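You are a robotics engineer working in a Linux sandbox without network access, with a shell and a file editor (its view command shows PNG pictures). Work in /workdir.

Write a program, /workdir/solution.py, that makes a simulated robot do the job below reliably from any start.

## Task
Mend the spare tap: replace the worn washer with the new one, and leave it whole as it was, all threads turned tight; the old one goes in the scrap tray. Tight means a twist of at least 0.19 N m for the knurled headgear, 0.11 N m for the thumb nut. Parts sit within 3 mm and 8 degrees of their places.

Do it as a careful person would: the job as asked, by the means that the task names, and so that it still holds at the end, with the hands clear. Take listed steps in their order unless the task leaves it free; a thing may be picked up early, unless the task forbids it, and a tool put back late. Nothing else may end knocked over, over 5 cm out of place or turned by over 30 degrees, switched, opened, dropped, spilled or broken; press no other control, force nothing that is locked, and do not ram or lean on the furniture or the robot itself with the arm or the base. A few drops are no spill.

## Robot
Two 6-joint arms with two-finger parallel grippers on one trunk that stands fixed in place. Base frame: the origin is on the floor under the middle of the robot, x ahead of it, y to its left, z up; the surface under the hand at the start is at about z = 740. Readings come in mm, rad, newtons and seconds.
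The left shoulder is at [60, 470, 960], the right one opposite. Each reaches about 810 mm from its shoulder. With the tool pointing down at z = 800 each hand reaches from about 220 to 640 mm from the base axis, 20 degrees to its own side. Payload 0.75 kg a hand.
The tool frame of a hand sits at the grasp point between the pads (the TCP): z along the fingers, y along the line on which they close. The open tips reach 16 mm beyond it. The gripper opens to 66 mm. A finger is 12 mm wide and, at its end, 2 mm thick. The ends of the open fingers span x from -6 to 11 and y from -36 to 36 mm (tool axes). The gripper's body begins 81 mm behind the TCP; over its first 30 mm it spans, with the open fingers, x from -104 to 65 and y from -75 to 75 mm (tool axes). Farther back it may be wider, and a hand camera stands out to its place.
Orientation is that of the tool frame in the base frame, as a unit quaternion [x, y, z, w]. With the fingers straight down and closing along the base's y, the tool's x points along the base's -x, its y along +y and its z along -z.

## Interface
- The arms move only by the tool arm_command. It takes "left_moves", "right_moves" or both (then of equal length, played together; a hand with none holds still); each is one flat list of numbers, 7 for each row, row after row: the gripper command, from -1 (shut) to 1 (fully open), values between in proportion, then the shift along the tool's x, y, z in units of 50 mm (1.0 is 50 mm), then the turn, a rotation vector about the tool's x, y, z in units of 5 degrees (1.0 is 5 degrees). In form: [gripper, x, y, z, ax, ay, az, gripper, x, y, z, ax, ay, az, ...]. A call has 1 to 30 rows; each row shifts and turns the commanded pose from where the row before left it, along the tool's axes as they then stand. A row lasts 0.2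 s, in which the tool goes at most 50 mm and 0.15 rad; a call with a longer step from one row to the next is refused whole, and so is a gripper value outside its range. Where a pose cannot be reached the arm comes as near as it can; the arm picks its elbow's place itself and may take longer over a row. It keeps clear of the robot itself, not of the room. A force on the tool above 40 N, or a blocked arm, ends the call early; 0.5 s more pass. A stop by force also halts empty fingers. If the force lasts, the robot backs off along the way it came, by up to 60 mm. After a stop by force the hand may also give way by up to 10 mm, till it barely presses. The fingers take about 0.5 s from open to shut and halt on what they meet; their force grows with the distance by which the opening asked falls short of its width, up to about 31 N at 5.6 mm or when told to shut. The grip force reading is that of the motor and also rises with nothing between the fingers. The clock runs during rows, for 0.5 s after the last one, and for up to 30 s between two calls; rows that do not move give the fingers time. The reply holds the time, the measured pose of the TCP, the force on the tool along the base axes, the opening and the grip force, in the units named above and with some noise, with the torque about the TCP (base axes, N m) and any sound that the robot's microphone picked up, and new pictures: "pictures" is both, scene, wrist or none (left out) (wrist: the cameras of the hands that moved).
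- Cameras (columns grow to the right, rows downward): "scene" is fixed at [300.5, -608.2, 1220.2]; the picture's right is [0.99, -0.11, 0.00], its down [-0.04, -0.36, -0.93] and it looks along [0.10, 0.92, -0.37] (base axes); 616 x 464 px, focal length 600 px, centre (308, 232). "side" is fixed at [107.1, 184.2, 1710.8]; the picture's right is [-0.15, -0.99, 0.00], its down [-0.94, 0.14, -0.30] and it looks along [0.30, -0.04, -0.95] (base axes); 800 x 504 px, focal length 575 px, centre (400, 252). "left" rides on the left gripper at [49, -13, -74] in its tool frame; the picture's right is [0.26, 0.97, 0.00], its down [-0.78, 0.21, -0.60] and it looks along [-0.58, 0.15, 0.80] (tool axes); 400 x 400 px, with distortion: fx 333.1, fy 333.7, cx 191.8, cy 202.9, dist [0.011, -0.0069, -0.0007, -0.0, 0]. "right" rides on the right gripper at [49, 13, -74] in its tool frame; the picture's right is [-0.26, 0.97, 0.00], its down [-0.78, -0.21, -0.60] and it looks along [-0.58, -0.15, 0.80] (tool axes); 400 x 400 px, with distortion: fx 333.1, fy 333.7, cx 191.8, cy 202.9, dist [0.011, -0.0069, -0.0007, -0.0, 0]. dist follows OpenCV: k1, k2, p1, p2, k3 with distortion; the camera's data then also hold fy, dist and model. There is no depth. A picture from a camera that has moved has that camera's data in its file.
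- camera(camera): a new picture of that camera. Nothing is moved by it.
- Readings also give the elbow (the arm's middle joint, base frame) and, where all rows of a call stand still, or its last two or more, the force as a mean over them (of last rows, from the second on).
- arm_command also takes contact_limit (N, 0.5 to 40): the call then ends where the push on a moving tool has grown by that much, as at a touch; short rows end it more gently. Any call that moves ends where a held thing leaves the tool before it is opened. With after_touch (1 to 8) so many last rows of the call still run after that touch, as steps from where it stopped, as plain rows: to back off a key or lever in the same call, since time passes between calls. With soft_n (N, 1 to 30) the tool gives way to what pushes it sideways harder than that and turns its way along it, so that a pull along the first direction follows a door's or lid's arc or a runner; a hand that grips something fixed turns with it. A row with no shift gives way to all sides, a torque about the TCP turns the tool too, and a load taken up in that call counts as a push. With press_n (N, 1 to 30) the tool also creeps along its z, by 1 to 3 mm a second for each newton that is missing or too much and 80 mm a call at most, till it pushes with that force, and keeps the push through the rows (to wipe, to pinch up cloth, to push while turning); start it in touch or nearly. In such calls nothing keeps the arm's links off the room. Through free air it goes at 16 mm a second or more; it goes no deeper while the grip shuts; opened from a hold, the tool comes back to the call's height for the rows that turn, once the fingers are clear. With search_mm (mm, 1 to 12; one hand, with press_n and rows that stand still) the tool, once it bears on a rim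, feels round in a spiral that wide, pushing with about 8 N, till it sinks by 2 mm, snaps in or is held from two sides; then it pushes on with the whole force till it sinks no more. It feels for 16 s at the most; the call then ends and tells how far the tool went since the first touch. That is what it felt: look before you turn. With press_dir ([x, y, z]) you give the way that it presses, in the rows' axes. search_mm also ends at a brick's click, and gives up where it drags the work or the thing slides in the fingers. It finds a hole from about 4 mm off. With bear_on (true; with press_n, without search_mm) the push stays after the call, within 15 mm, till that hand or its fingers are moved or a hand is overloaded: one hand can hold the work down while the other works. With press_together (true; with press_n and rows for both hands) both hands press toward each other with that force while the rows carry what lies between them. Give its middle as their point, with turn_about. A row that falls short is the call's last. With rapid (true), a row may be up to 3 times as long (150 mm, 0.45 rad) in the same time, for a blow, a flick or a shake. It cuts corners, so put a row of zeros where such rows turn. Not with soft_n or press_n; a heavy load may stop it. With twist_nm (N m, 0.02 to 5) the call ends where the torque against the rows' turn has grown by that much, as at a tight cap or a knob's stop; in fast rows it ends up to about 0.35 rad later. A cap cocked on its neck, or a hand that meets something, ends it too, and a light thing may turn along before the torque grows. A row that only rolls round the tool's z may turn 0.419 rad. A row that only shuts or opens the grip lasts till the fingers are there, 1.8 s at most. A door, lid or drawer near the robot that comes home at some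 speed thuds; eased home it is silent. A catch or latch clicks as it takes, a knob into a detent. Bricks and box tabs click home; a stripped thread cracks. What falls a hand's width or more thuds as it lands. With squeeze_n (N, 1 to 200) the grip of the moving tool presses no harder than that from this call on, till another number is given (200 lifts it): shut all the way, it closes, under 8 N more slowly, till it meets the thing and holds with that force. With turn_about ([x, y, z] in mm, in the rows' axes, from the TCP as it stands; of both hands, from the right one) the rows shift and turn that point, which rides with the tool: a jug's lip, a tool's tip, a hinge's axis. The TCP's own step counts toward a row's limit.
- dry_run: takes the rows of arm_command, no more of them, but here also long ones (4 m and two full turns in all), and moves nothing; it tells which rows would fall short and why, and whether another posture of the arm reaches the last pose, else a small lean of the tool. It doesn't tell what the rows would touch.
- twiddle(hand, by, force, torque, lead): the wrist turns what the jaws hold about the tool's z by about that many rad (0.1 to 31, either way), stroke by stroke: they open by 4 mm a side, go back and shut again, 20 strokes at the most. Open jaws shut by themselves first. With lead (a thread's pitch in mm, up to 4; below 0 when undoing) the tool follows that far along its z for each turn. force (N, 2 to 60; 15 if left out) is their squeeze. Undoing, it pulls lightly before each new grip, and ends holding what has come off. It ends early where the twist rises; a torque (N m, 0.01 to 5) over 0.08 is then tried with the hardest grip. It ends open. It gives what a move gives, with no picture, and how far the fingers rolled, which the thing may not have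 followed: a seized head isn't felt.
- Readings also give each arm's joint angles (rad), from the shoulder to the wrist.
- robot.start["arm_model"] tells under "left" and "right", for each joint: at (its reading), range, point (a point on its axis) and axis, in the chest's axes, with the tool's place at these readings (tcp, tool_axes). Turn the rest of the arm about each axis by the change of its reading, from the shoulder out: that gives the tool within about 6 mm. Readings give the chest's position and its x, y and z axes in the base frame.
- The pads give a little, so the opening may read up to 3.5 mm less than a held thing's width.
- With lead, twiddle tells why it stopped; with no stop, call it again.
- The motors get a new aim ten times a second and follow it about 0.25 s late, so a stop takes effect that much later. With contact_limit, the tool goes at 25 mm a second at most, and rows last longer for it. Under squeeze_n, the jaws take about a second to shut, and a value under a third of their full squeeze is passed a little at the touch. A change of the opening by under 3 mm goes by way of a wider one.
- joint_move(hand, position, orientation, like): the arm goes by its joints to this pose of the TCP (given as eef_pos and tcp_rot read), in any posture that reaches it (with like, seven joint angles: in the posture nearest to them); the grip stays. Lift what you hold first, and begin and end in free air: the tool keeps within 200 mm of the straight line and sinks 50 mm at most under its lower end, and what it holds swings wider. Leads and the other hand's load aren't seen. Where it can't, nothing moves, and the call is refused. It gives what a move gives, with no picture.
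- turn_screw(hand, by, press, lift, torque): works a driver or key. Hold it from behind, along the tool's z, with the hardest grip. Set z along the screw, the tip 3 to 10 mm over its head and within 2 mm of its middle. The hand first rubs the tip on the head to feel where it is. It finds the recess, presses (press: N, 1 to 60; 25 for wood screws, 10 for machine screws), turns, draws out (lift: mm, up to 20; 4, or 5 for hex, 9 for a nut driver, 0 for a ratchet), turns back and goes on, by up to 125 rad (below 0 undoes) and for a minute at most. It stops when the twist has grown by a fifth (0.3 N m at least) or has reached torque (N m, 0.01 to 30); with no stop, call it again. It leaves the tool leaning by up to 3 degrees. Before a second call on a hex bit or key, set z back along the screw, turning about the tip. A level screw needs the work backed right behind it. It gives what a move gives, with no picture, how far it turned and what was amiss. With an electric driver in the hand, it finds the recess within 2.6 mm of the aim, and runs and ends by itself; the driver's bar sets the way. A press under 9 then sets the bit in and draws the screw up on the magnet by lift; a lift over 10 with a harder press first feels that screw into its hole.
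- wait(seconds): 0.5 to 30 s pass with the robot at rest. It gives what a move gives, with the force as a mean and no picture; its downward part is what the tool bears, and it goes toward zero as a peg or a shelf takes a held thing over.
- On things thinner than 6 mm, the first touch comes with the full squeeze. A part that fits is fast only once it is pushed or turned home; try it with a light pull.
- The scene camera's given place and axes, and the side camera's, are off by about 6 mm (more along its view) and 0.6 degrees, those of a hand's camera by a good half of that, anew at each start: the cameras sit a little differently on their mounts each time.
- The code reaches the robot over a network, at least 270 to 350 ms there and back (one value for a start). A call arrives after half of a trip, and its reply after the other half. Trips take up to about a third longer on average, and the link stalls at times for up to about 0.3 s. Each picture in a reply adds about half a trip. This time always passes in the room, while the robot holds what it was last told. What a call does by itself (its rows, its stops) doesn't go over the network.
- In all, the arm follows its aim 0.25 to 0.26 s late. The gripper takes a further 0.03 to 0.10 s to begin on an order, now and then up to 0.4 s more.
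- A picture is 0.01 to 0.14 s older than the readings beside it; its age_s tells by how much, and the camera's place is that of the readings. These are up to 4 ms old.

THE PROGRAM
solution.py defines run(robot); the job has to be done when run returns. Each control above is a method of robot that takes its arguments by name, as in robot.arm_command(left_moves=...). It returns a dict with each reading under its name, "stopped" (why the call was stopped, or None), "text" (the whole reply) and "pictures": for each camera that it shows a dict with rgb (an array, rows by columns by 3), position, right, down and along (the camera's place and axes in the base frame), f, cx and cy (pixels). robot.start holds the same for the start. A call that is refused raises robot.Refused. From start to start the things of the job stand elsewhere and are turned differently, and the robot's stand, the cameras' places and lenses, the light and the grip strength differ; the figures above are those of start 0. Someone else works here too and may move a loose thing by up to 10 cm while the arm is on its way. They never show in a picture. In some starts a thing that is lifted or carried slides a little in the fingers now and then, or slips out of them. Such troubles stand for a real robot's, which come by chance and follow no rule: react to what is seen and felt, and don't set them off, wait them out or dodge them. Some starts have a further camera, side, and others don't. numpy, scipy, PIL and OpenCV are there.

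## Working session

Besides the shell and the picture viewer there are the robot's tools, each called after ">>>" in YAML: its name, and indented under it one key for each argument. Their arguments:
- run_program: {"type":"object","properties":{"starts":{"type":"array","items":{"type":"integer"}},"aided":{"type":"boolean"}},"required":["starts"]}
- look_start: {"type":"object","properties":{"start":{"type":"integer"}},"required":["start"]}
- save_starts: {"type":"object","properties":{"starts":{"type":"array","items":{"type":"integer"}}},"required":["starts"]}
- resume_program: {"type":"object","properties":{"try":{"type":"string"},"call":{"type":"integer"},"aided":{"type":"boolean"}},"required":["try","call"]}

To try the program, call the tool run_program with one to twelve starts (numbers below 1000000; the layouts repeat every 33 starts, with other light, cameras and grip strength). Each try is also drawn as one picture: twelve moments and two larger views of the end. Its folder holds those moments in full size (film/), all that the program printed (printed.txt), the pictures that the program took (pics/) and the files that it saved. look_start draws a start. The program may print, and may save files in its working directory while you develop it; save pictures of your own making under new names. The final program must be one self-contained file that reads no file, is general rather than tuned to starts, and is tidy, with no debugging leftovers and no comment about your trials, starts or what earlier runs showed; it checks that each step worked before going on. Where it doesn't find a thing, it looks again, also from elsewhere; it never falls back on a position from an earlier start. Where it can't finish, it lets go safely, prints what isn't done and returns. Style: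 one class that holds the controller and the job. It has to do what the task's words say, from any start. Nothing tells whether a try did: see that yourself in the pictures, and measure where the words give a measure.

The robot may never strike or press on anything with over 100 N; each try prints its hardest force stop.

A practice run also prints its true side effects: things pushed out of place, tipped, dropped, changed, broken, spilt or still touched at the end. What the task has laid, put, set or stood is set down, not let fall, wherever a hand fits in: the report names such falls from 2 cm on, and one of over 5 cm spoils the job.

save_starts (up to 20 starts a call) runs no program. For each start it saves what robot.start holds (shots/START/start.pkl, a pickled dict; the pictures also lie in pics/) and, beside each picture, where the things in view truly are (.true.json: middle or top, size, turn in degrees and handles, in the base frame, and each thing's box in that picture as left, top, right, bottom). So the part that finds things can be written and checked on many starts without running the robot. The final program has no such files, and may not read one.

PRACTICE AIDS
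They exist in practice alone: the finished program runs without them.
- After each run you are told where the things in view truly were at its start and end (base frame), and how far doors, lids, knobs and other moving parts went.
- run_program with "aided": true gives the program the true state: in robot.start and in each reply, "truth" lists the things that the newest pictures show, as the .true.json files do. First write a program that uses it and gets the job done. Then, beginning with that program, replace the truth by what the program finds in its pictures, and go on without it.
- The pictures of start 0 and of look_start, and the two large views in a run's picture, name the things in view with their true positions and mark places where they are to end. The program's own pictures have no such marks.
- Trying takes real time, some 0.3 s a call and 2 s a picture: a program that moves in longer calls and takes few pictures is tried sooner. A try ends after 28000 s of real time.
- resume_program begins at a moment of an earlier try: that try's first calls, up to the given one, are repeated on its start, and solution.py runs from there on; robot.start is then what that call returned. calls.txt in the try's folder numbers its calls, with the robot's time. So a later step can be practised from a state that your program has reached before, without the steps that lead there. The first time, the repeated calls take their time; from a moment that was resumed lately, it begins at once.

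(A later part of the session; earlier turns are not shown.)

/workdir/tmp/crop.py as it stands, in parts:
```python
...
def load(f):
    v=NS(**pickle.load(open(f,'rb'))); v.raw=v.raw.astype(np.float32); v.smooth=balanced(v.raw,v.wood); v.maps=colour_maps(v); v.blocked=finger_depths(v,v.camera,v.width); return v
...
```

>>> run_program:
  starts: [124,125,127,128,129,130,131,132,133,134,135,136]
  aided: false

```text
start 124: the program ran to its end; ended at 1119 s after 521 calls; force stops 0; side effects: none; picture: runs/070_start124/film.png
truly, at the start (base frame, mm): new washer middle [446.0, -31.0, 759.0], turned 81.0 degrees; bell cover middle [336.0, 100.0, 838.0], turned -90.0 degrees; cross handle middle [336.0, 100.0, 870.0], turned -90.0 degrees; thumb nut middle [336.0, 100.0, 885.0], turned -90.0 degrees; scrap top [391.0, 265.0, 744.0], turned -88.0 degrees; scrap tray middle [391.0, 265.0, 753.0], turned -88.0 degrees; red tin middle [291.0, -235.0, 763.0], turned 0.0 degrees; tap leaflet middle [623.0, 76.0, 873.0], turned -92.0 degrees; yellow tin middle [471.0, -235.0, 763.0], turned 0.0 degrees
truly, at the end (base frame, mm): new washer middle [337.0, 100.0, 817.0], turned 38.0 degrees; bell cover middle [335.0, 99.0, 838.0], turned -85.0 degrees; cross handle middle [336.0, 100.0, 870.0], turned -86.0 degrees; thumb nut middle [336.0, 100.0, 885.0], turned -88.0 degrees; worn washer middle [392.0, 263.0, 763.0], turned -68.0 degrees; scrap top [393.0, 264.0, 744.0], turned -88.0 degrees; scrap tray middle [393.0, 264.0, 753.0], turned -88.0 degrees; long spoon middle [234.0, -451.0, 757.0], turned -90.0 degrees; spoon rest middle [234.0, -448.0, 748.0], turned -90.0 degrees; rice rack middle [331.0, -375.0, 755.0], turned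 -90.0 degrees; divider middle [341.0, -541.0, 755.0], turned -30.0 degrees; red tin middle [291.0, -235.0, 763.0], turned 0.0 degrees; tiffin frame middle [446.0, -450.0, 820.0], turned -90.0 degrees; tap leaflet middle [623.0, 76.0, 873.0], turned -92.0 degrees; yellow tin middle [471.0, -235.0, 763.0], turned 0.0 degrees
Setback: the new washer is not between the fingers.
The tap is mended.

start 125: the program ran to its end; ended at 1067 s after 505 calls; force stops 0; side effects: none; picture: runs/070_start125/film.png
truly, at the start (base frame, mm): new washer middle [243.0, 37.0, 759.0], turned 97.0 degrees; bell cover middle [336.0, 200.0, 838.0], turned -90.0 degrees; cross handle middle [336.0, 200.0, 870.0], turned -90.0 degrees; thumb nut middle [336.0, 200.0, 885.0], turned -90.0 degrees; scrap top [391.0, 365.0, 744.0], turned -88.0 degrees; divider middle [341.0, -441.0, 755.0], turned -30.0 degrees; tiffin frame middle [446.0, -350.0, 820.0], turned -90.0 degrees; sauce cup middle [511.0, -475.0, 754.0], turned -90.0 degrees; long spoon middle [234.0, -351.0, 757.0], turned -90.0 degrees; spoon rest middle [234.0, -348.0, 748.0], turned -90.0 degrees; rice rack middle [331.0, -275.0, 755.0], turned -90.0 degrees; tiffin leaflet middle [685.0, -350.0, 873.0], turned -90.0 degrees; scrap tray middle [391.0, 365.0, 753.0], turned -88.0 degrees; yellow tin middle [471.0, -135.0, 763.0], turned 0.0 degrees; red tin middle [291.0, -135.0, 763.0], turned 0.0 degrees
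truly, at the end (base frame, mm): new washer middle [336.0, 200.0, 817.0], turned 120.0 degrees; bell cover middle [337.0, 200.0, 838.0], turned -91.0 degrees; cross handle middle [336.0, 200.0, 870.0], turned -170.0 degrees; thumb nut middle [336.0, 200.0, 885.0], turned 69.0 degrees; scrap top [392.0, 365.0, 744.0], turned -88.0 degrees; scrap tray middle [392.0, 365.0, 753.0], turned -88.0 degrees; long spoon middle [234.0, -351.0, 757.0], turned -90.0 degrees; divider middle [341.0, -441.0, 755.0], turned -30.0 degrees; spoon rest middle [234.0, -348.0, 748.0], turned -90.0 degrees; tap leaflet middle [625.0, 199.0, 873.0], turned -77.0 degrees; rice rack middle [331.0, -275.0, 755.0], turned -90.0 degrees; tiffin frame middle [446.0, -350.0, 820.0], turned -90.0 degrees; red tin middle [291.0, -135.0, 763.0], turned 0.0 degrees; sauce cup middle [511.0, -475.0, 754.0], turned -90.0 degrees
The tap is mended.

start 127: the program ran to its end; ended at 1149 s after 534 calls; force stops 0; side effects: none; picture: runs/070_start127/film.png
truly, at the start (base frame, mm): new washer middle [234.0, -61.0, 759.0], turned -117.0 degrees; bell cover middle [336.0, 100.0, 838.0], turned -90.0 degrees; cross handle middle [336.0, 100.0, 870.0], turned -90.0 degrees; thumb nut middle [336.0, 100.0, 885.0], turned -90.0 degrees; scrap top [391.0, 265.0, 744.0], turned -88.0 degrees; scrap tray middle [391.0, 265.0, 753.0], turned -88.0 degrees; red tin middle [291.0, -235.0, 763.0], turned 0.0 degrees; tap leaflet middle [628.0, 54.0, 873.0], turned -93.0 degrees; yellow tin middle [471.0, -235.0, 763.0], turned 0.0 degrees
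truly, at the end (base frame, mm): new washer middle [337.0, 100.0, 817.0], turned -98.0 degrees; bell cover middle [336.0, 100.0, 838.0], turned -115.0 degrees; cross handle middle [336.0, 100.0, 870.0], turned -89.0 degrees; thumb nut middle [336.0, 100.0, 885.0], turned 63.0 degrees; worn washer middle [392.0, 265.0, 763.0], turned -69.0 degrees; scrap top [392.0, 265.0, 744.0], turned -88.0 degrees; scrap tray middle [392.0, 265.0, 753.0], turned -88.0 degrees; long spoon middle [234.0, -451.0, 757.0], turned -90.0 degrees; spoon rest middle [234.0, -448.0, 748.0], turned -90.0 degrees; rice rack middle [331.0, -375.0, 755.0], turned -90.0 degrees; divider middle [341.0, -541.0, 755.0], turned -30.0 degrees; red tin middle [291.0, -235.0, 763.0], turned 0.0 degrees; tiffin frame middle [446.0, -450.0, 820.0], turned -90.0 degrees; yellow tin middle [471.0, -235.0, 763.0], turned 0.0 degrees
The tap is mended.

start 128: the program ran to its end; ended at 1236 s after 577 calls; force stops 5, the hardest at 54 N; side effects: none; picture: runs/070_start128/film.png
truly, at the start (base frame, mm): new washer middle [416.0, -70.0, 759.0], turned 84.0 degrees; bell cover middle [336.0, 100.0, 838.0], turned -90.0 degrees; cross handle middle [336.0, 100.0, 870.0], turned -90.0 degrees; thumb nut middle [336.0, 100.0, 885.0], turned -90.0 degrees; scrap top [391.0, 265.0, 744.0], turned -88.0 degrees; scrap tray middle [391.0, 265.0, 753.0], turned -88.0 degrees; tap leaflet middle [614.0, 103.0, 873.0], turned -95.0 degrees; red tin middle [291.0, -235.0, 763.0], turned 0.0 degrees; yellow tin middle [471.0, -235.0, 763.0], turned 0.0 degrees
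truly, at the end (base frame, mm): new washer middle [336.0, 100.0, 817.0], turned 89.0 degrees; bell cover middle [336.0, 100.0, 838.0], turned -89.0 degrees; cross handle middle [336.0, 100.0, 870.0], turned -10.0 degrees; thumb nut middle [336.0, 100.0, 885.0], turned 78.0 degrees; worn washer middle [393.0, 265.0, 763.0], turned -69.0 degrees; scrap top [391.0, 265.0, 744.0], turned -88.0 degrees; scrap tray middle [391.0, 265.0, 753.0], turned -88.0 degrees; long spoon middle [234.0, -451.0, 757.0], turned -90.0 degrees; spoon rest middle [234.0, -448.0, 748.0], turned -90.0 degrees; rice rack middle [331.0, -375.0, 755.0], turned -90.0 degrees; divider middle [341.0, -541.0, 755.0], turned -30.0 degrees; red tin middle [291.0, -235.0, 763.0], turned 0.0 degrees; tiffin frame middle [446.0, -450.0, 820.0], turned -90.0 degrees; tap leaflet middle [614.0, 103.0, 873.0], turned -95.0 degrees; yellow tin middle [471.0, -235.0, 763.0], turned 0.0 degrees
Setback: the arm was stopped on its way.
Setback: the arm was stopped on its way.
Setback: the arm was stopped on its way.
Setback: the arm was stopped on its way.
Setback: the arm was stopped on its way.
The tap is mended.

start 129: the program ran to its end; ended at 1093 s after 506 calls; force stops 0; side effects: none; picture: runs/070_start129/film.png
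truly, at the start (base frame, mm): new washer middle [404.0, -30.0, 759.0], turned 134.0 degrees; bell cover middle [436.0, 100.0, 838.0], turned -90.0 degrees; cross handle middle [436.0, 100.0, 870.0], turned -90.0 degrees; thumb nut middle [436.0, 100.0, 885.0], turned -90.0 degrees; scrap top [491.0, 265.0, 744.0], turned -88.0 degrees; red tin middle [391.0, -235.0, 763.0], turned 0.0 degrees; scrap tray middle [491.0, 265.0, 753.0], turned -88.0 degrees
truly, at the end (base frame, mm): new washer middle [437.0, 99.0, 817.0], turned 145.0 degrees; bell cover middle [437.0, 99.0, 838.0], turned -90.0 degrees; cross handle middle [436.0, 100.0, 870.0], turned -86.0 degrees; thumb nut middle [436.0, 100.0, 885.0], turned 84.0 degrees; worn washer middle [492.0, 263.0, 763.0], turned -71.0 degrees; scrap top [492.0, 265.0, 744.0], turned -88.0 degrees; scrap tray middle [492.0, 265.0, 753.0], turned -88.0 degrees; long spoon middle [334.0, -451.0, 757.0], turned -90.0 degrees; spoon rest middle [334.0, -448.0, 748.0], turned -90.0 degrees; rice rack middle [431.0, -375.0, 755.0], turned -90.0 degrees; red tin middle [391.0, -235.0, 763.0], turned 0.0 degrees; divider middle [441.0, -541.0, 755.0], turned -30.0 degrees
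The tap is mended.

start 130: the program ran to its end; ended at 1306 s after 610 calls; force stops 0; side effects: none; picture: runs/070_start130/film.png
truly, at the start (base frame, mm): new washer middle [422.0, -42.0, 759.0], turned 52.0 degrees; bell cover middle [336.0, 100.0, 838.0], turned -90.0 degrees; cross handle middle [336.0, 100.0, 870.0], turned -90.0 degrees; thumb nut middle [336.0, 100.0, 885.0], turned -90.0 degrees; scrap top [391.0, 265.0, 744.0], turned -88.0 degrees; tap leaflet middle [590.0, 105.0, 873.0], turned -85.0 degrees; red tin middle [291.0, -235.0, 763.0], turned 0.0 degrees; yellow tin middle [471.0, -235.0, 763.0], turned 0.0 degrees; scrap tray middle [391.0, 265.0, 753.0], turned -88.0 degrees; rice rack middle [331.0, -375.0, 755.0], turned -90.0 degrees
truly, at the end (base frame, mm): new washer middle [336.0, 99.0, 817.0], turned 53.0 degrees; bell cover middle [337.0, 99.0, 838.0], turned -89.0 degrees; cross handle middle [336.0, 100.0, 870.0], turned -86.0 degrees; thumb nut middle [336.0, 100.0, 885.0], turned 60.0 degrees; worn washer middle [393.0, 262.0, 763.0], turned -114.0 degrees; scrap top [393.0, 265.0, 744.0], turned -88.0 degrees; scrap tray middle [393.0, 265.0, 753.0], turned -88.0 degrees; long spoon middle [234.0, -451.0, 757.0], turned -90.0 degrees; spoon rest middle [234.0, -448.0, 748.0], turned -90.0 degrees; rice rack middle [331.0, -375.0, 755.0], turned -90.0 degrees; divider middle [341.0, -541.0, 755.0], turned -30.0 degrees; red tin middle [291.0, -235.0, 763.0], turned 0.0 degrees; tiffin frame middle [446.0, -450.0, 820.0], turned -90.0 degrees; tap leaflet middle [590.0, 105.0, 873.0], turned -85.0 degrees; yellow tin middle [471.0, -235.0, 763.0], turned 0.0 degrees
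Setback: the headgear slipped in the fingers.
Setback: the arm was stopped on its way.
Setback: the arm was stopped on its way.
Setback: the arm was stopped on its way.
Setback: the arm was stopped on its way.
Setback: the headgear needs a better grip.
The tap is mended.

start 131: the program ran to its end; ended at 1142 s after 524 calls; force stops 0; side effects: none; picture: runs/070_start131/film.png
truly, at the start (base frame, mm): new washer middle [305.0, -103.0, 759.0], turned 114.0 degrees; bell cover middle [336.0, 100.0, 838.0], turned -90.0 degrees; cross handle middle [336.0, 100.0, 870.0], turned -90.0 degrees; thumb nut middle [336.0, 100.0, 885.0], turned -90.0 degrees; scrap top [391.0, 265.0, 744.0], turned -88.0 degrees; scrap tray middle [391.0, 265.0, 753.0], turned -88.0 degrees; red tin middle [291.0, -235.0, 763.0], turned 0.0 degrees; tap leaflet middle [632.0, 125.0, 873.0], turned -83.0 degrees; yellow tin middle [471.0, -235.0, 763.0], turned 0.0 degrees
truly, at the end (base frame, mm): new washer middle [336.0, 99.0, 817.0], turned 133.0 degrees; bell cover middle [336.0, 99.0, 838.0], turned -88.0 degrees; cross handle middle [336.0, 100.0, 870.0], turned -15.0 degrees; thumb nut middle [336.0, 100.0, 885.0], turned 64.0 degrees; scrap top [392.0, 265.0, 744.0], turned -88.0 degrees; scrap tray middle [392.0, 265.0, 753.0], turned -88.0 degrees; long spoon middle [234.0, -451.0, 757.0], turned -90.0 degrees; spoon rest middle [234.0, -448.0, 748.0], turned -90.0 degrees; rice rack middle [331.0, -375.0, 755.0], turned -90.0 degrees; red tin middle [291.0, -235.0, 763.0], turned 0.0 degrees; divider middle [341.0, -541.0, 755.0], turned -30.0 degrees; tiffin frame middle [446.0, -450.0, 820.0], turned -90.0 degrees; tap leaflet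 middle [632.0, 125.0, 873.0], turned -83.0 degrees; yellow tin middle [471.0, -235.0, 763.0], turned 0.0 degrees
Setback: the headgear slipped in the fingers.
The tap is mended.

start 132: the program ran to its end; ended at 1137 s after 525 calls; force stops 0; side effects: none; picture: runs/070_start132/film.png
truly, at the start (base frame, mm): new washer middle [319.0, 146.0, 759.0], turned -176.0 degrees; bell cover middle [436.0, 100.0, 838.0], turned -90.0 degrees; cross handle middle [436.0, 100.0, 870.0], turned -90.0 degrees; thumb nut middle [436.0, 100.0, 885.0], turned -90.0 degrees; scrap top [491.0, 265.0, 744.0], turned -88.0 degrees; red tin middle [391.0, -235.0, 763.0], turned 0.0 degrees; scrap tray middle [491.0, 265.0, 753.0], turned -88.0 degrees
truly, at the end (base frame, mm): new washer middle [436.0, 100.0, 817.0], turned -170.0 degrees; bell cover middle [437.0, 100.0, 838.0], turned -90.0 degrees; cross handle middle [436.0, 100.0, 870.0], turned -167.0 degrees; thumb nut middle [436.0, 100.0, 885.0], turned 68.0 degrees; scrap top [492.0, 265.0, 744.0], turned -88.0 degrees; scrap tray middle [492.0, 265.0, 753.0], turned -88.0 degrees; long spoon middle [334.0, -451.0, 757.0], turned -90.0 degrees; spoon rest middle [334.0, -448.0, 748.0], turned -90.0 degrees; rice rack middle [431.0, -375.0, 755.0], turned -90.0 degrees; red tin middle [391.0, -235.0, 763.0], turned 0.0 degrees; divider middle [441.0, -541.0, 755.0], turned -30.0 degrees; tiffin frame middle [546.0, -450.0, 820.0], turned -90.0 degrees
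The tap is mended.

start 133: the program ran to its end; ended at 1128 s after 523 calls; force stops 0; side effects: none; picture: runs/070_start133/film.png
truly, at the start (base frame, mm): new washer middle [454.0, 12.0, 759.0], turned 89.0 degrees; bell cover middle [336.0, 100.0, 838.0], turned -90.0 degrees; cross handle middle [336.0, 100.0, 870.0], turned -90.0 degrees; thumb nut middle [336.0, 100.0, 885.0], turned -90.0 degrees; scrap top [391.0, 265.0, 744.0], turned -88.0 degrees; scrap tray middle [391.0, 265.0, 753.0], turned -88.0 degrees; red tin middle [291.0, -235.0, 763.0], turned 0.0 degrees; yellow tin middle [471.0, -235.0, 763.0], turned 0.0 degrees; tap leaflet middle [633.0, 81.0, 873.0], turned -101.0 degrees; rice rack middle [331.0, -375.0, 755.0], turned -90.0 degrees
truly, at the end (base frame, mm): new washer middle [337.0, 100.0, 817.0], turned 71.0 degrees; bell cover middle [336.0, 99.0, 838.0], turned -89.0 degrees; cross handle middle [336.0, 100.0, 870.0], turned -90.0 degrees; thumb nut middle [336.0, 100.0, 885.0], turned 61.0 degrees; worn washer middle [395.0, 263.0, 763.0], turned -66.0 degrees; scrap top [393.0, 263.0, 744.0], turned -88.0 degrees; scrap tray middle [393.0, 263.0, 753.0], turned -88.0 degrees; long spoon middle [234.0, -451.0, 757.0], turned -90.0 degrees; spoon rest middle [234.0, -448.0, 748.0], turned -90.0 degrees; rice rack middle [331.0, -375.0, 755.0], turned -90.0 degrees; divider middle [341.0, -541.0, 755.0], turned -30.0 degrees; red tin middle [291.0, -235.0, 763.0], turned 0.0 degrees; tiffin frame middle [446.0, -450.0, 820.0], turned -90.0 degrees; tap leaflet middle [633.0, 81.0, 873.0], turned -101.0 degrees; yellow tin middle [471.0, -235.0, 763.0], turned 0.0 degrees
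The tap is mended.

start 134: the program ran to its end; ended at 1101 s after 524 calls; force stops 0; side effects: none; picture: runs/070_start134/film.png
truly, at the start (base frame, mm): new washer middle [243.0, 176.0, 759.0], turned 13.0 degrees; bell cover middle [336.0, 100.0, 838.0], turned -90.0 degrees; cross handle middle [336.0, 100.0, 870.0], turned -90.0 degrees; thumb nut middle [336.0, 100.0, 885.0], turned -90.0 degrees; scrap top [391.0, 265.0, 744.0], turned -88.0 degrees; red tin middle [291.0, -235.0, 763.0], turned 0.0 degrees; scrap tray middle [391.0, 265.0, 753.0], turned -88.0 degrees; yellow tin middle [471.0, -235.0, 763.0], turned 0.0 degrees; tap leaflet middle [671.0, 48.0, 873.0], turned -89.0 degrees
truly, at the end (base frame, mm): new washer middle [336.0, 99.0, 817.0], turned 18.0 degrees; bell cover middle [337.0, 100.0, 838.0], turned -87.0 degrees; cross handle middle [336.0, 100.0, 870.0], turned -106.0 degrees; thumb nut middle [336.0, 100.0, 885.0], turned 60.0 degrees; worn washer middle [392.0, 262.0, 763.0], turned -68.0 degrees; scrap top [392.0, 264.0, 744.0], turned -88.0 degrees; scrap tray middle [392.0, 264.0, 753.0], turned -88.0 degrees; long spoon middle [234.0, -451.0, 757.0], turned -90.0 degrees; spoon rest middle [234.0, -448.0, 748.0], turned -90.0 degrees; rice rack middle [331.0, -375.0, 755.0], turned -90.0 degrees; divider middle [341.0, -541.0, 755.0], turned -30.0 degrees; red tin middle [291.0, -235.0, 763.0], turned 0.0 degrees; tiffin frame middle [446.0, -450.0, 820.0], turned -90.0 degrees; yellow tin middle [471.0, -235.0, 763.0], turned 0.0 degrees
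The tap is mended.

start 135: the program ran to its end; ended at 1111 s after 517 calls; force stops 0; side effects: none; picture: runs/070_start135/film.png
truly, at the start (base frame, mm): new washer middle [255.0, -15.0, 759.0], turned -128.0 degrees; bell cover middle [336.0, 100.0, 838.0], turned -90.0 degrees; cross handle middle [336.0, 100.0, 870.0], turned -90.0 degrees; thumb nut middle [336.0, 100.0, 885.0], turned -90.0 degrees; scrap top [391.0, 265.0, 744.0], turned -88.0 degrees; scrap tray middle [391.0, 265.0, 753.0], turned -88.0 degrees; red tin middle [291.0, -235.0, 763.0], turned 0.0 degrees; yellow tin middle [471.0, -235.0, 763.0], turned 0.0 degrees; tap leaflet middle [663.0, 68.0, 873.0], turned -88.0 degrees
truly, at the end (base frame, mm): new washer middle [336.0, 100.0, 817.0], turned -110.0 degrees; bell cover middle [337.0, 100.0, 838.0], turned -88.0 degrees; cross handle middle [336.0, 100.0, 870.0], turned -91.0 degrees; thumb nut middle [336.0, 100.0, 885.0], turned 61.0 degrees; worn washer middle [393.0, 263.0, 763.0], turned -67.0 degrees; scrap top [391.0, 265.0, 744.0], turned -88.0 degrees; scrap tray middle [391.0, 265.0, 753.0], turned -88.0 degrees; long spoon middle [234.0, -451.0, 757.0], turned -90.0 degrees; spoon rest middle [234.0, -448.0, 748.0], turned -90.0 degrees; rice rack middle [331.0, -375.0, 755.0], turned -90.0 degrees; divider middle [341.0, -541.0, 755.0], turned -30.0 degrees; red tin middle [291.0, -235.0, 763.0], turned 0.0 degrees; tiffin frame middle [446.0, -450.0, 820.0], turned -90.0 degrees; yellow tin middle [471.0, -235.0, 763.0], turned 0.0 degrees
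The tap is mended.

start 136: the program ran to its end; ended at 1059 s after 498 calls; force stops 0; side effects: none; picture: runs/070_start136/film.png
truly, at the start (base frame, mm): new washer middle [339.0, 35.0, 759.0], turned 17.0 degrees; bell cover middle [386.0, 150.0, 838.0], turned -90.0 degrees; cross handle middle [386.0, 150.0, 870.0], turned -90.0 degrees; knurled headgear middle [386.0, 150.0, 848.0], turned -90.0 degrees; thumb nut middle [386.0, 150.0, 885.0], turned -90.0 degrees; scrap top [441.0, 315.0, 744.0], turned -88.0 degrees; red tin middle [341.0, -185.0, 763.0], turned 0.0 degrees; scrap tray middle [441.0, 315.0, 753.0], turned -88.0 degrees; yellow tin middle [521.0, -185.0, 763.0], turned 0.0 degrees; tap leaflet middle [645.0, 119.0, 873.0], turned -99.0 degrees
truly, at the end (base frame, mm): new washer middle [386.0, 149.0, 817.0], turned 31.0 degrees; bell cover middle [386.0, 149.0, 838.0], turned -90.0 degrees; cross handle middle [386.0, 150.0, 870.0], turned 179.0 degrees; knurled headgear middle [386.0, 150.0, 848.0], turned -91.0 degrees; thumb nut middle [386.0, 150.0, 885.0], turned 64.0 degrees; worn washer middle [442.0, 314.0, 763.0], turned -67.0 degrees; scrap top [441.0, 315.0, 744.0], turned -88.0 degrees; scrap tray middle [441.0, 315.0, 753.0], turned -88.0 degrees; long spoon middle [284.0, -401.0, 757.0], turned -90.0 degrees; spoon rest middle [284.0, -398.0, 748.0], turned -90.0 degrees; divider middle [391.0, -491.0, 755.0], turned -30.0 degrees; rice rack middle [381.0, -325.0, 755.0], turned -90.0 degrees; tiffin frame middle [496.0, -400.0, 820.0], turned -90.0 degrees; red tin middle [341.0, -185.0, 763.0], turned 0.0 degrees; tap leaflet middle [645.0, 119.0, 873.0], turned -99.0 degrees
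The tap is mended.
```

```bash
cd /workdir && cp solution.py tmp/solution_070.py && for f in geo see job; do cp dev/$f.py tmp/${f}_070.py; done; ls runs/070_start128 runs/070_start128/film; ls runs/070_start128/pics | head; cat tmp/pics.py; grep -n -i "stop" runs/070_start128/calls.txt | cut -c1-260 | head -20; echo; grep -n -i "stop" runs/070_start130/calls.txt | cut -c1-260 | head -20; sed -n 1,8p runs/070_start128/calls.txt | cut -c1-300
```

```text
runs/070_start128:
calls.txt
film
film.png
pics
printed.txt
solution.py

runs/070_start128/film:
00_0s.png
01_40s.png
02_99s.png
03_143s.png
04_207s.png
05_290s.png
06_445s.png
07_614s.png
08_759s.png
09_897s.png
10_1108s.png
11_1236s.png
000_left.json
000_left.png
000_right.json
000_right.png
000_scene.json
000_scene.png
000_side.json
000_side.png
004_left.json
004_left.png
import sys,cv2,glob,numpy as np
cols=int(sys.argv[1]); k=float(sys.argv[2]); ims=[]
for a in sys.argv[3:]:
    run,ks=a.split(':'); fs=sorted(glob.glob(f'/workdir/runs/{run}/pics/*_left.png'),key=lambda f:int(f.split('/')[-1].split('_')[0]))
    for n in ks.split(','):
        im=cv2.imread(fs[int(n)]); im=cv2.resize(im,None,fx=k,fy=k,interpolation=cv2.INTER_AREA if k<1 else cv2.INTER_CUBIC)
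        cv2.putText(im,f'{run[-3:]} #{n}',(3,14),0,0.5,(255,255,255),1); ims.append(im)
while len(ims)%cols: ims.append(ims[0]*0)
cv2.imwrite('/workdir/tmp/a.png',np.vstack([np.hstack(ims[i:i+cols]) for i in range(0,len(ims),cols)]))

1 6.8 s arm_command
2 9.1 s arm_command
3 9.4 s camera
4 14.3 s arm_command
5 14.7 s camera
6 17.2 s arm_command
7 17.7 s camera
8 20.1 s arm_command
```

View /workdir/runs/070_start128/film.png

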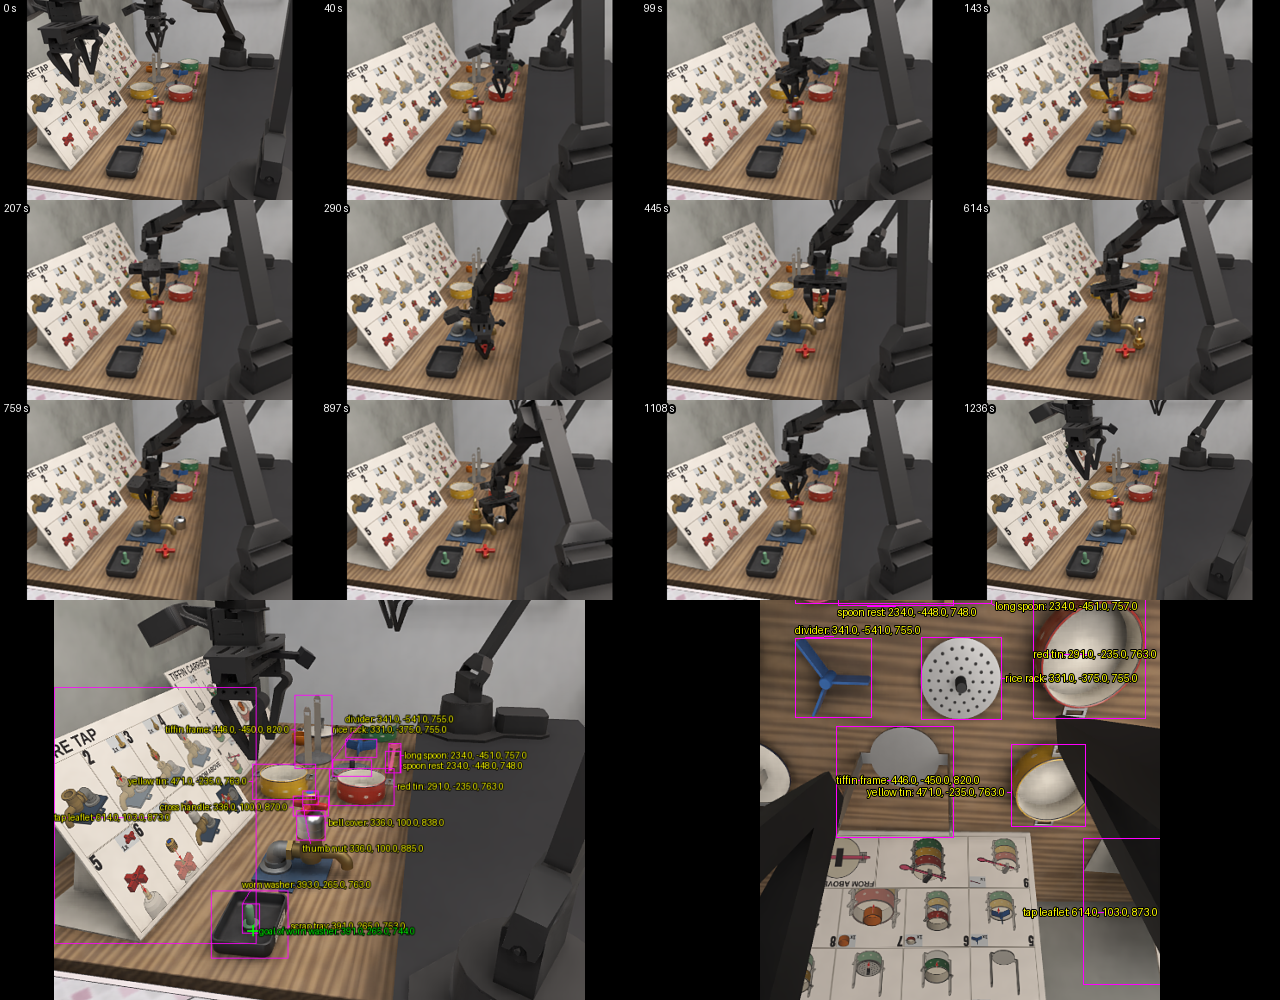

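```bash
cd /workdir && cat > tmp/cams.py <<'E'
import sys,glob,json,numpy as np
run=sys.argv[1]
calls=[l.split() for l in open(f'/workdir/runs/{run}/calls.txt') if l.strip()]
cams=[c for c in calls if c[3]=='camera']
fs=sorted(glob.glob(f'/workdir/runs/{run}/pics/*_left.json'),key=lambda f:int(f.split('/')[-1].split('_')[0]))
for i,f in enumerate(fs[1:],1):
    j=json.load(open(f)); c=cams[i-1] if i-1<len(cams) else ['?','?']
    print(i,f.split('/')[-1],c[0],c[1],np.round(j['position']),np.round(j['along'],2))
E
python tmp/cams.py 070_start128 | sed -n 16,100p; echo; python tmp/cams.py 070_start130 | sed -n 16,120p
```

```text
16 044_left.json 33 78.0 [ 295.  126. 1010.] [ 0.52 -0.29 -0.8 ]
17 047_left.json 35 86.5 [315. 158. 995.] [ 0.23 -0.54 -0.81]
18 122_left.json 95 229.2 [ 240.   83. 1000.] [ 0.46  0.39 -0.79]
19 135_left.json 106 255.9 [317. 160. 988.] [ 0.23 -0.54 -0.81]
20 149_left.json 118 281.6 [ 214.  100. 1000.] [ 0.54  0.26 -0.8 ]
21 162_left.json 129 307.9 [316. 159. 989.] [ 0.23 -0.53 -0.81]
22 178_left.json 144 337.8 [ 236.  117. 1003.] [ 0.49 -0.34 -0.8 ]
23 190_left.json 154 360.0 [315. 159. 990.] [ 0.23 -0.54 -0.81]
24 227_left.json 188 442.3 [284. 245. 986.] [ 0.16 -0.57 -0.81]
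25 239_left.json 199 464.5 [315. 159. 941.] [ 0.23 -0.54 -0.81]
26 250_left.json 209 484.4 [265. 235. 987.] [ 0.57 -0.17 -0.8 ]
27 262_left.json 220 505.9 [323. 294. 991.] [ 0.56 -0.17 -0.81]
28 266_left.json 224 515.7 [336.  31. 869.] [ 0.62 -0.66 -0.42]
29 271_left.json 228 522.8 [363. -10. 822.] [ 0.62 -0.67 -0.41]
30 277_left.json 234 532.4 [362.  -8. 818.] [ 0.62 -0.66 -0.44]
31 279_left.json 236 535.0 [362.  -9. 836.] [ 0.62 -0.65 -0.44]
32 283_left.json 240 544.5 [276. 162. 918.] [ 0.65 -0.62 -0.43]
33 311_left.json 266 597.7 [314. 161. 937.] [ 0.22 -0.53 -0.82]
34 313_left.json 268 600.1 [316. 159. 938.] [ 0.23 -0.54 -0.81]
35 330_left.json 284 634.9 [169. 268. 986.] [ 0.55 -0.24 -0.8 ]
36 344_left.json 297 659.8 [240. 311. 920.] [ 0.54 -0.22 -0.81]
37 349_left.json 302 668.2 [255. 302. 855.] [ 0.54 -0.23 -0.81]
38 353_left.json 306 673.9 [255. 300. 855.] [ 0.54 -0.24 -0.81]
39 355_left.json 308 676.6 [256. 300. 881.] [ 0.54 -0.24 -0.81]
40 360_left.json 312 685.7 [300. 131. 952.] [ 0.46 -0.36 -0.81]
41 377_left.json 329 718.2 [314. 159. 940.] [ 0.23 -0.54 -0.81]
42 382_left.json 333 726.2 [208. 201. 905.] [ 0.43 -0.41 -0.8 ]
43 386_left.json 337 733.0 [216. 187. 838.] [ 0.43 -0.4  -0.81]
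44 389_left.json 340 737.0 [216. 187. 838.] [ 0.43 -0.41 -0.81]
45 391_left.json 342 739.7 [215. 187. 862.] [ 0.43 -0.41 -0.81]
46 394_left.json 345 749.2 [332.  52. 955.] [ 0.06  0.61 -0.79]
47 453_left.json 401 882.8 [314. 159. 989.] [ 0.23 -0.54 -0.81]
48 457_left.json 405 891.6 [217.  61. 902.] [ 0.49 -0.34 -0.8 ]
49 462_left.json 409 897.8 [224.  54. 834.] [ 0.49 -0.33 -0.81]
50 465_left.json 412 902.1 [225.  52. 835.] [ 0.49 -0.34 -0.8 ]
51 467_left.json 414 904.7 [226.  51. 859.] [ 0.49 -0.35 -0.8 ]
52 471_left.json 418 913.0 [299. 131. 963.] [ 0.47 -0.37 -0.8 ]
53 495_left.json 441 956.8 [316. 159. 990.] [ 0.23 -0.54 -0.81]
54 498_left.json 444 962.0 [346. 152. 984.] [-0.12 -0.57 -0.81]
55 502_left.json 448 968.9 [316. 149. 982.] [ 0.23 -0.53 -0.81]
56 506_left.json 452 976.0 [295. 128. 982.] [ 0.5  -0.31 -0.81]
57 511_left.json 457 987.2 [227. 185. 902.] [ 0.54  0.26 -0.8 ]
58 515_left.json 461 993.7 [242. 188. 835.] [ 0.54  0.27 -0.8 ]
59 520_left.json 465 1000.0 [242. 188. 836.] [ 0.54  0.26 -0.8 ]
60 522_left.json 467 1002.7 [243. 188. 860.] [ 0.54  0.26 -0.8 ]
61 526_left.json 471 1012.2 [289.  97. 985.] [ 0.59  0.06 -0.8 ]
62 547_left.json 491 1051.9 [315. 159. 990.] [ 0.24 -0.54 -0.8 ]
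63 551_left.json 495 1061.9 [224. 185. 900.] [ 0.54  0.26 -0.8 ]
64 555_left.json 499 1068.3 [239. 187. 834.] [ 0.54  0.26 -0.8 ]
65 557_left.json 501 1070.4 [239. 187. 834.] [ 0.54  0.26 -0.8 ]
66 559_left.json 503 1073.0 [239. 188. 860.] [ 0.54  0.26 -0.8 ]
67 562_left.json 506 1082.3 [356.  56. 997.] [-0.22  0.57 -0.79]
68 632_left.json 574 1226.2 [316. 159. 996.] [ 0.24 -0.54 -0.81]

16 044_left.json 33 78.4 [ 288.  120. 1005.] [ 0.55 -0.31 -0.77]
17 047_left.json 35 86.4 [311. 151. 992.] [ 0.26 -0.56 -0.79]
18 108_left.json 83 202.2 [227.  76. 996.] [ 0.52  0.35 -0.78]
19 124_left.json 97 233.9 [311. 154. 985.] [ 0.25 -0.56 -0.79]
20 139_left.json 110 261.1 [202.  93. 994.] [ 0.6   0.22 -0.77]
21 153_left.json 122 289.0 [310. 153. 985.] [ 0.24 -0.56 -0.79]
22 167_left.json 134 319.9 [ 239.  152. 1000.] [ 0.54  0.32 -0.78]
23 179_left.json 145 346.6 [311. 154. 983.] [ 0.25 -0.56 -0.79]
24 216_left.json 178 427.9 [304. 129. 980.] [ 0.13 -0.59 -0.8 ]
25 228_left.json 189 448.9 [311. 154. 938.] [ 0.25 -0.56 -0.79]
26 243_left.json 203 476.7 [278. 328. 986.] [ 0.3  -0.54 -0.79]
27 259_left.json 218 506.5 [321. 290. 987.] [ 0.6  -0.18 -0.78]
28 263_left.json 222 515.0 [343.  32. 884.] [ 0.6  -0.6  -0.53]
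29 270_left.json 228 525.2 [366.   4. 833.] [ 0.6  -0.6  -0.52]
30 272_left.json 230 527.1 [366.   3. 833.] [ 0.6  -0.61 -0.52]
31 274_left.json 232 529.7 [366.   3. 849.] [ 0.6  -0.6  -0.53]
32 278_left.json 236 539.1 [276. 147. 933.] [ 0.61 -0.59 -0.52]
33 297_left.json 254 572.1 [312. 153. 938.] [ 0.25 -0.56 -0.79]
34 301_left.json 258 578.3 [253. 103. 900.] [ 0.12 -0.6  -0.79]
35 306_left.json 262 587.6 [276.  -2. 900.] [-0.47 -0.32 -0.82]
36 310_left.json 266 594.3 [261.  -6. 838.] [-0.47 -0.32 -0.82]
37 313_left.json 269 598.1 [260.  -5. 836.] [-0.47 -0.32 -0.82]
38 315_left.json 271 600.7 [260.  -6. 860.] [-0.47 -0.32 -0.82]
39 323_left.json 279 615.6 [280. -51. 904.] [-0.54  0.12 -0.83]
40 334_left.json 289 634.4 [276.   3. 898.] [-0.47 -0.31 -0.82]
41 344_left.json 298 653.8 [ 288.  147. 1135.] [ 0.17 -0.17 -0.97]
42 346_left.json 300 656.8 [ 368.  225. 1136.] [ 0.22 -0.12 -0.97]
43 348_left.json 302 660.4 [ 189.   94. 1129.] [ 0.12 -0.2  -0.97]
44 350_left.json 304 663.4 [  79.   76. 1133.] [ 0.06 -0.22 -0.97]
45 352_left.json 306 667.7 [ 423.  324. 1140.] [ 0.25 -0.07 -0.97]
46 355_left.json 309 676.7 [446.  97. 984.] [-0.56 -0.07 -0.83]
47 357_left.json 311 682.7 [334. 208. 987.] [ 0.11 -0.59 -0.8 ]
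48 359_left.json 313 688.1 [218. 106. 989.] [ 0.64  0.02 -0.77]
49 362_left.json 315 694.2 [318. -21. 984.] [ 0.03  0.6  -0.8 ]
50 365_left.json 318 700.2 [203. -66. 906.] [ 0.23  0.41 -0.88]
51 375_left.json 328 721.1 [182. -12. 901.] [ 0.46 -0.19 -0.87]
52 387_left.json 339 742.5 [181. -42. 902.] [ 0.47  0.16 -0.87]
53 391_left.json 343 749.1 [184. -42. 837.] [ 0.47  0.15 -0.87]
54 395_left.json 347 755.4 [185. -42. 838.] [ 0.47  0.15 -0.87]
55 397_left.json 349 758.0 [185. -42. 858.] [ 0.47  0.16 -0.87]
56 398_left.json 350 758.6 [185. -42. 858.] [ 0.47  0.16 -0.87]
57 402_left.json 353 773.5 [150. 116. 984.] [ 0.27 -0.57 -0.78]
58 415_left.json 366 802.4 [215. -11. 900.] [ 0.4   0.47 -0.79]
59 419_left.json 370 809.1 [225.  -3. 836.] [ 0.4   0.46 -0.79]
60 425_left.json 375 816.7 [225.  -2. 834.] [ 0.4   0.47 -0.79]
61 427_left.json 377 819.4 [226.  -4. 858.] [ 0.4   0.47 -0.79]
62 430_left.json 380 825.0 [328.  44. 953.] [ 0.09  0.6  -0.8 ]
63 486_left.json 434 952.2 [310. 152. 985.] [ 0.26 -0.56 -0.79]
64 491_left.json 438 962.7 [240. 238. 896.] [ 0.54  0.32 -0.78]
65 496_left.json 443 970.6 [253. 244. 833.] [ 0.53  0.31 -0.79]
66 501_left.json 448 978.6 [254. 243. 832.] [ 0.54  0.31 -0.78]
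67 503_left.json 450 981.1 [256. 241. 860.] [ 0.54  0.31 -0.78]
68 507_left.json 454 992.4 [293. 126. 957.] [ 0.49 -0.38 -0.78]
69 529_left.json 475 1031.1 [311. 152. 986.] [ 0.26 -0.56 -0.79]
70 532_left.json 478 1036.5 [343. 144. 982.] [-0.1  -0.58 -0.81]
71 536_left.json 482 1043.4 [313. 140. 979.] [ 0.25 -0.56 -0.79]
72 540_left.json 486 1050.2 [290. 122. 978.] [ 0.53 -0.34 -0.78]
73 545_left.json 491 1061.4 [218. 177. 898.] [ 0.59  0.21 -0.78]
74 549_left.json 495 1068.0 [231. 181. 832.] [ 0.58  0.22 -0.78]
75 553_left.json 498 1071.9 [231. 179. 833.] [ 0.58  0.2  -0.79]
76 555_left.json 500 1074.5 [231. 179. 859.] [ 0.58  0.2  -0.79]
77 559_left.json 504 1085.7 [317. 139. 983.] [ 0.21 -0.56 -0.8 ]
78 579_left.json 524 1121.4 [313. 153. 986.] [ 0.26 -0.56 -0.79]
79 584_left.json 528 1131.7 [221. 162. 896.] [ 0.52  0.34 -0.78]
80 589_left.json 533 1140.0 [236. 166. 832.] [ 0.52  0.34 -0.78]
81 594_left.json 538 1147.5 [236. 167. 830.] [ 0.52  0.34 -0.78]
82 596_left.json 540 1150.2 [237. 166. 855.] [ 0.52  0.34 -0.78]
83 599_left.json 543 1159.1 [348.  44. 998.] [-0.16  0.57 -0.81]
84 665_left.json 607 1297.5 [312. 152. 992.] [ 0.26 -0.56 -0.79]
```

```bash
cd /workdir && python tmp/pics.py 4 0.85 070_start128:24,25,28,29,30,31,32,33,34,35,36,37 && cp tmp/a.png tmp/b.png; sed -n 236,300p runs/070_start128/calls.txt | tr '\n' ';'; python tmp/pics.py 5 0.7 070_start130:24,33,34,35,36,37,38,39,40,41,43,48,49,50,51,52,53,54,55,57
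```

```text
236 535.0 s camera;237 537.5 s arm_command;238 542.3 s arm_command;239 544.1 s arm_command;240 544.5 s camera;241 546.6 s arm_command;242 548.5 s arm_command;243 550.4 s arm_command;244 552.2 s arm_command;245 554.2 s arm_command;246 556.1 s arm_command;247 557.9 s arm_command;248 559.9 s arm_command;249 561.8 s arm_command;250 563.6 s arm_command;251 565.4 s arm_command;252 567.3 s arm_command;253 569.2 s arm_command;254 571.0 s arm_command;255 572.9 s arm_command;256 574.7 s arm_command;257 581.6 s arm_command;258 583.2 s arm_command;259 584.7 s arm_command;260 586.3 s arm_command;261 587.9 s arm_command;262 589.4 s arm_command;263 591.5 s arm_command;264 593.3 s arm_command;265 597.4 s arm_command;266 597.7 s camera;267 599.8 s arm_command;268 600.1 s camera;269 601.5 s arm_command;270 604.2 s arm_command;271 606.0 s arm_command;272 607.9 s arm_command;273 609.9 s arm_command;274 611.8 s arm_command;275 613.6 s arm_command;276 615.6 s arm_command;277 617.5 s arm_command;278 619.0 s arm_command;279 621.0 s arm_command;280 622.9 s arm_command;281 624.9 s arm_command;282 630.1 s arm_command;283 634.5 s arm_command;284 634.9 s camera;285 638.4 s arm_command;286 640.8 s arm_command;287 643.1 s arm_command;288 644.9 s arm_command;289 646.7 s arm_command;290 648.6 s arm_command;291 650.1 s arm_command;292 652.1 s arm_command;293 653.6 s arm_command;294 655.9 s arm_command;295 657.7 s arm_command;296 659.5 s arm_command;297 659.8 s camera;298 661.7 s arm_command;299 663.9 s arm_command;300 665.8 s arm_command;
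```

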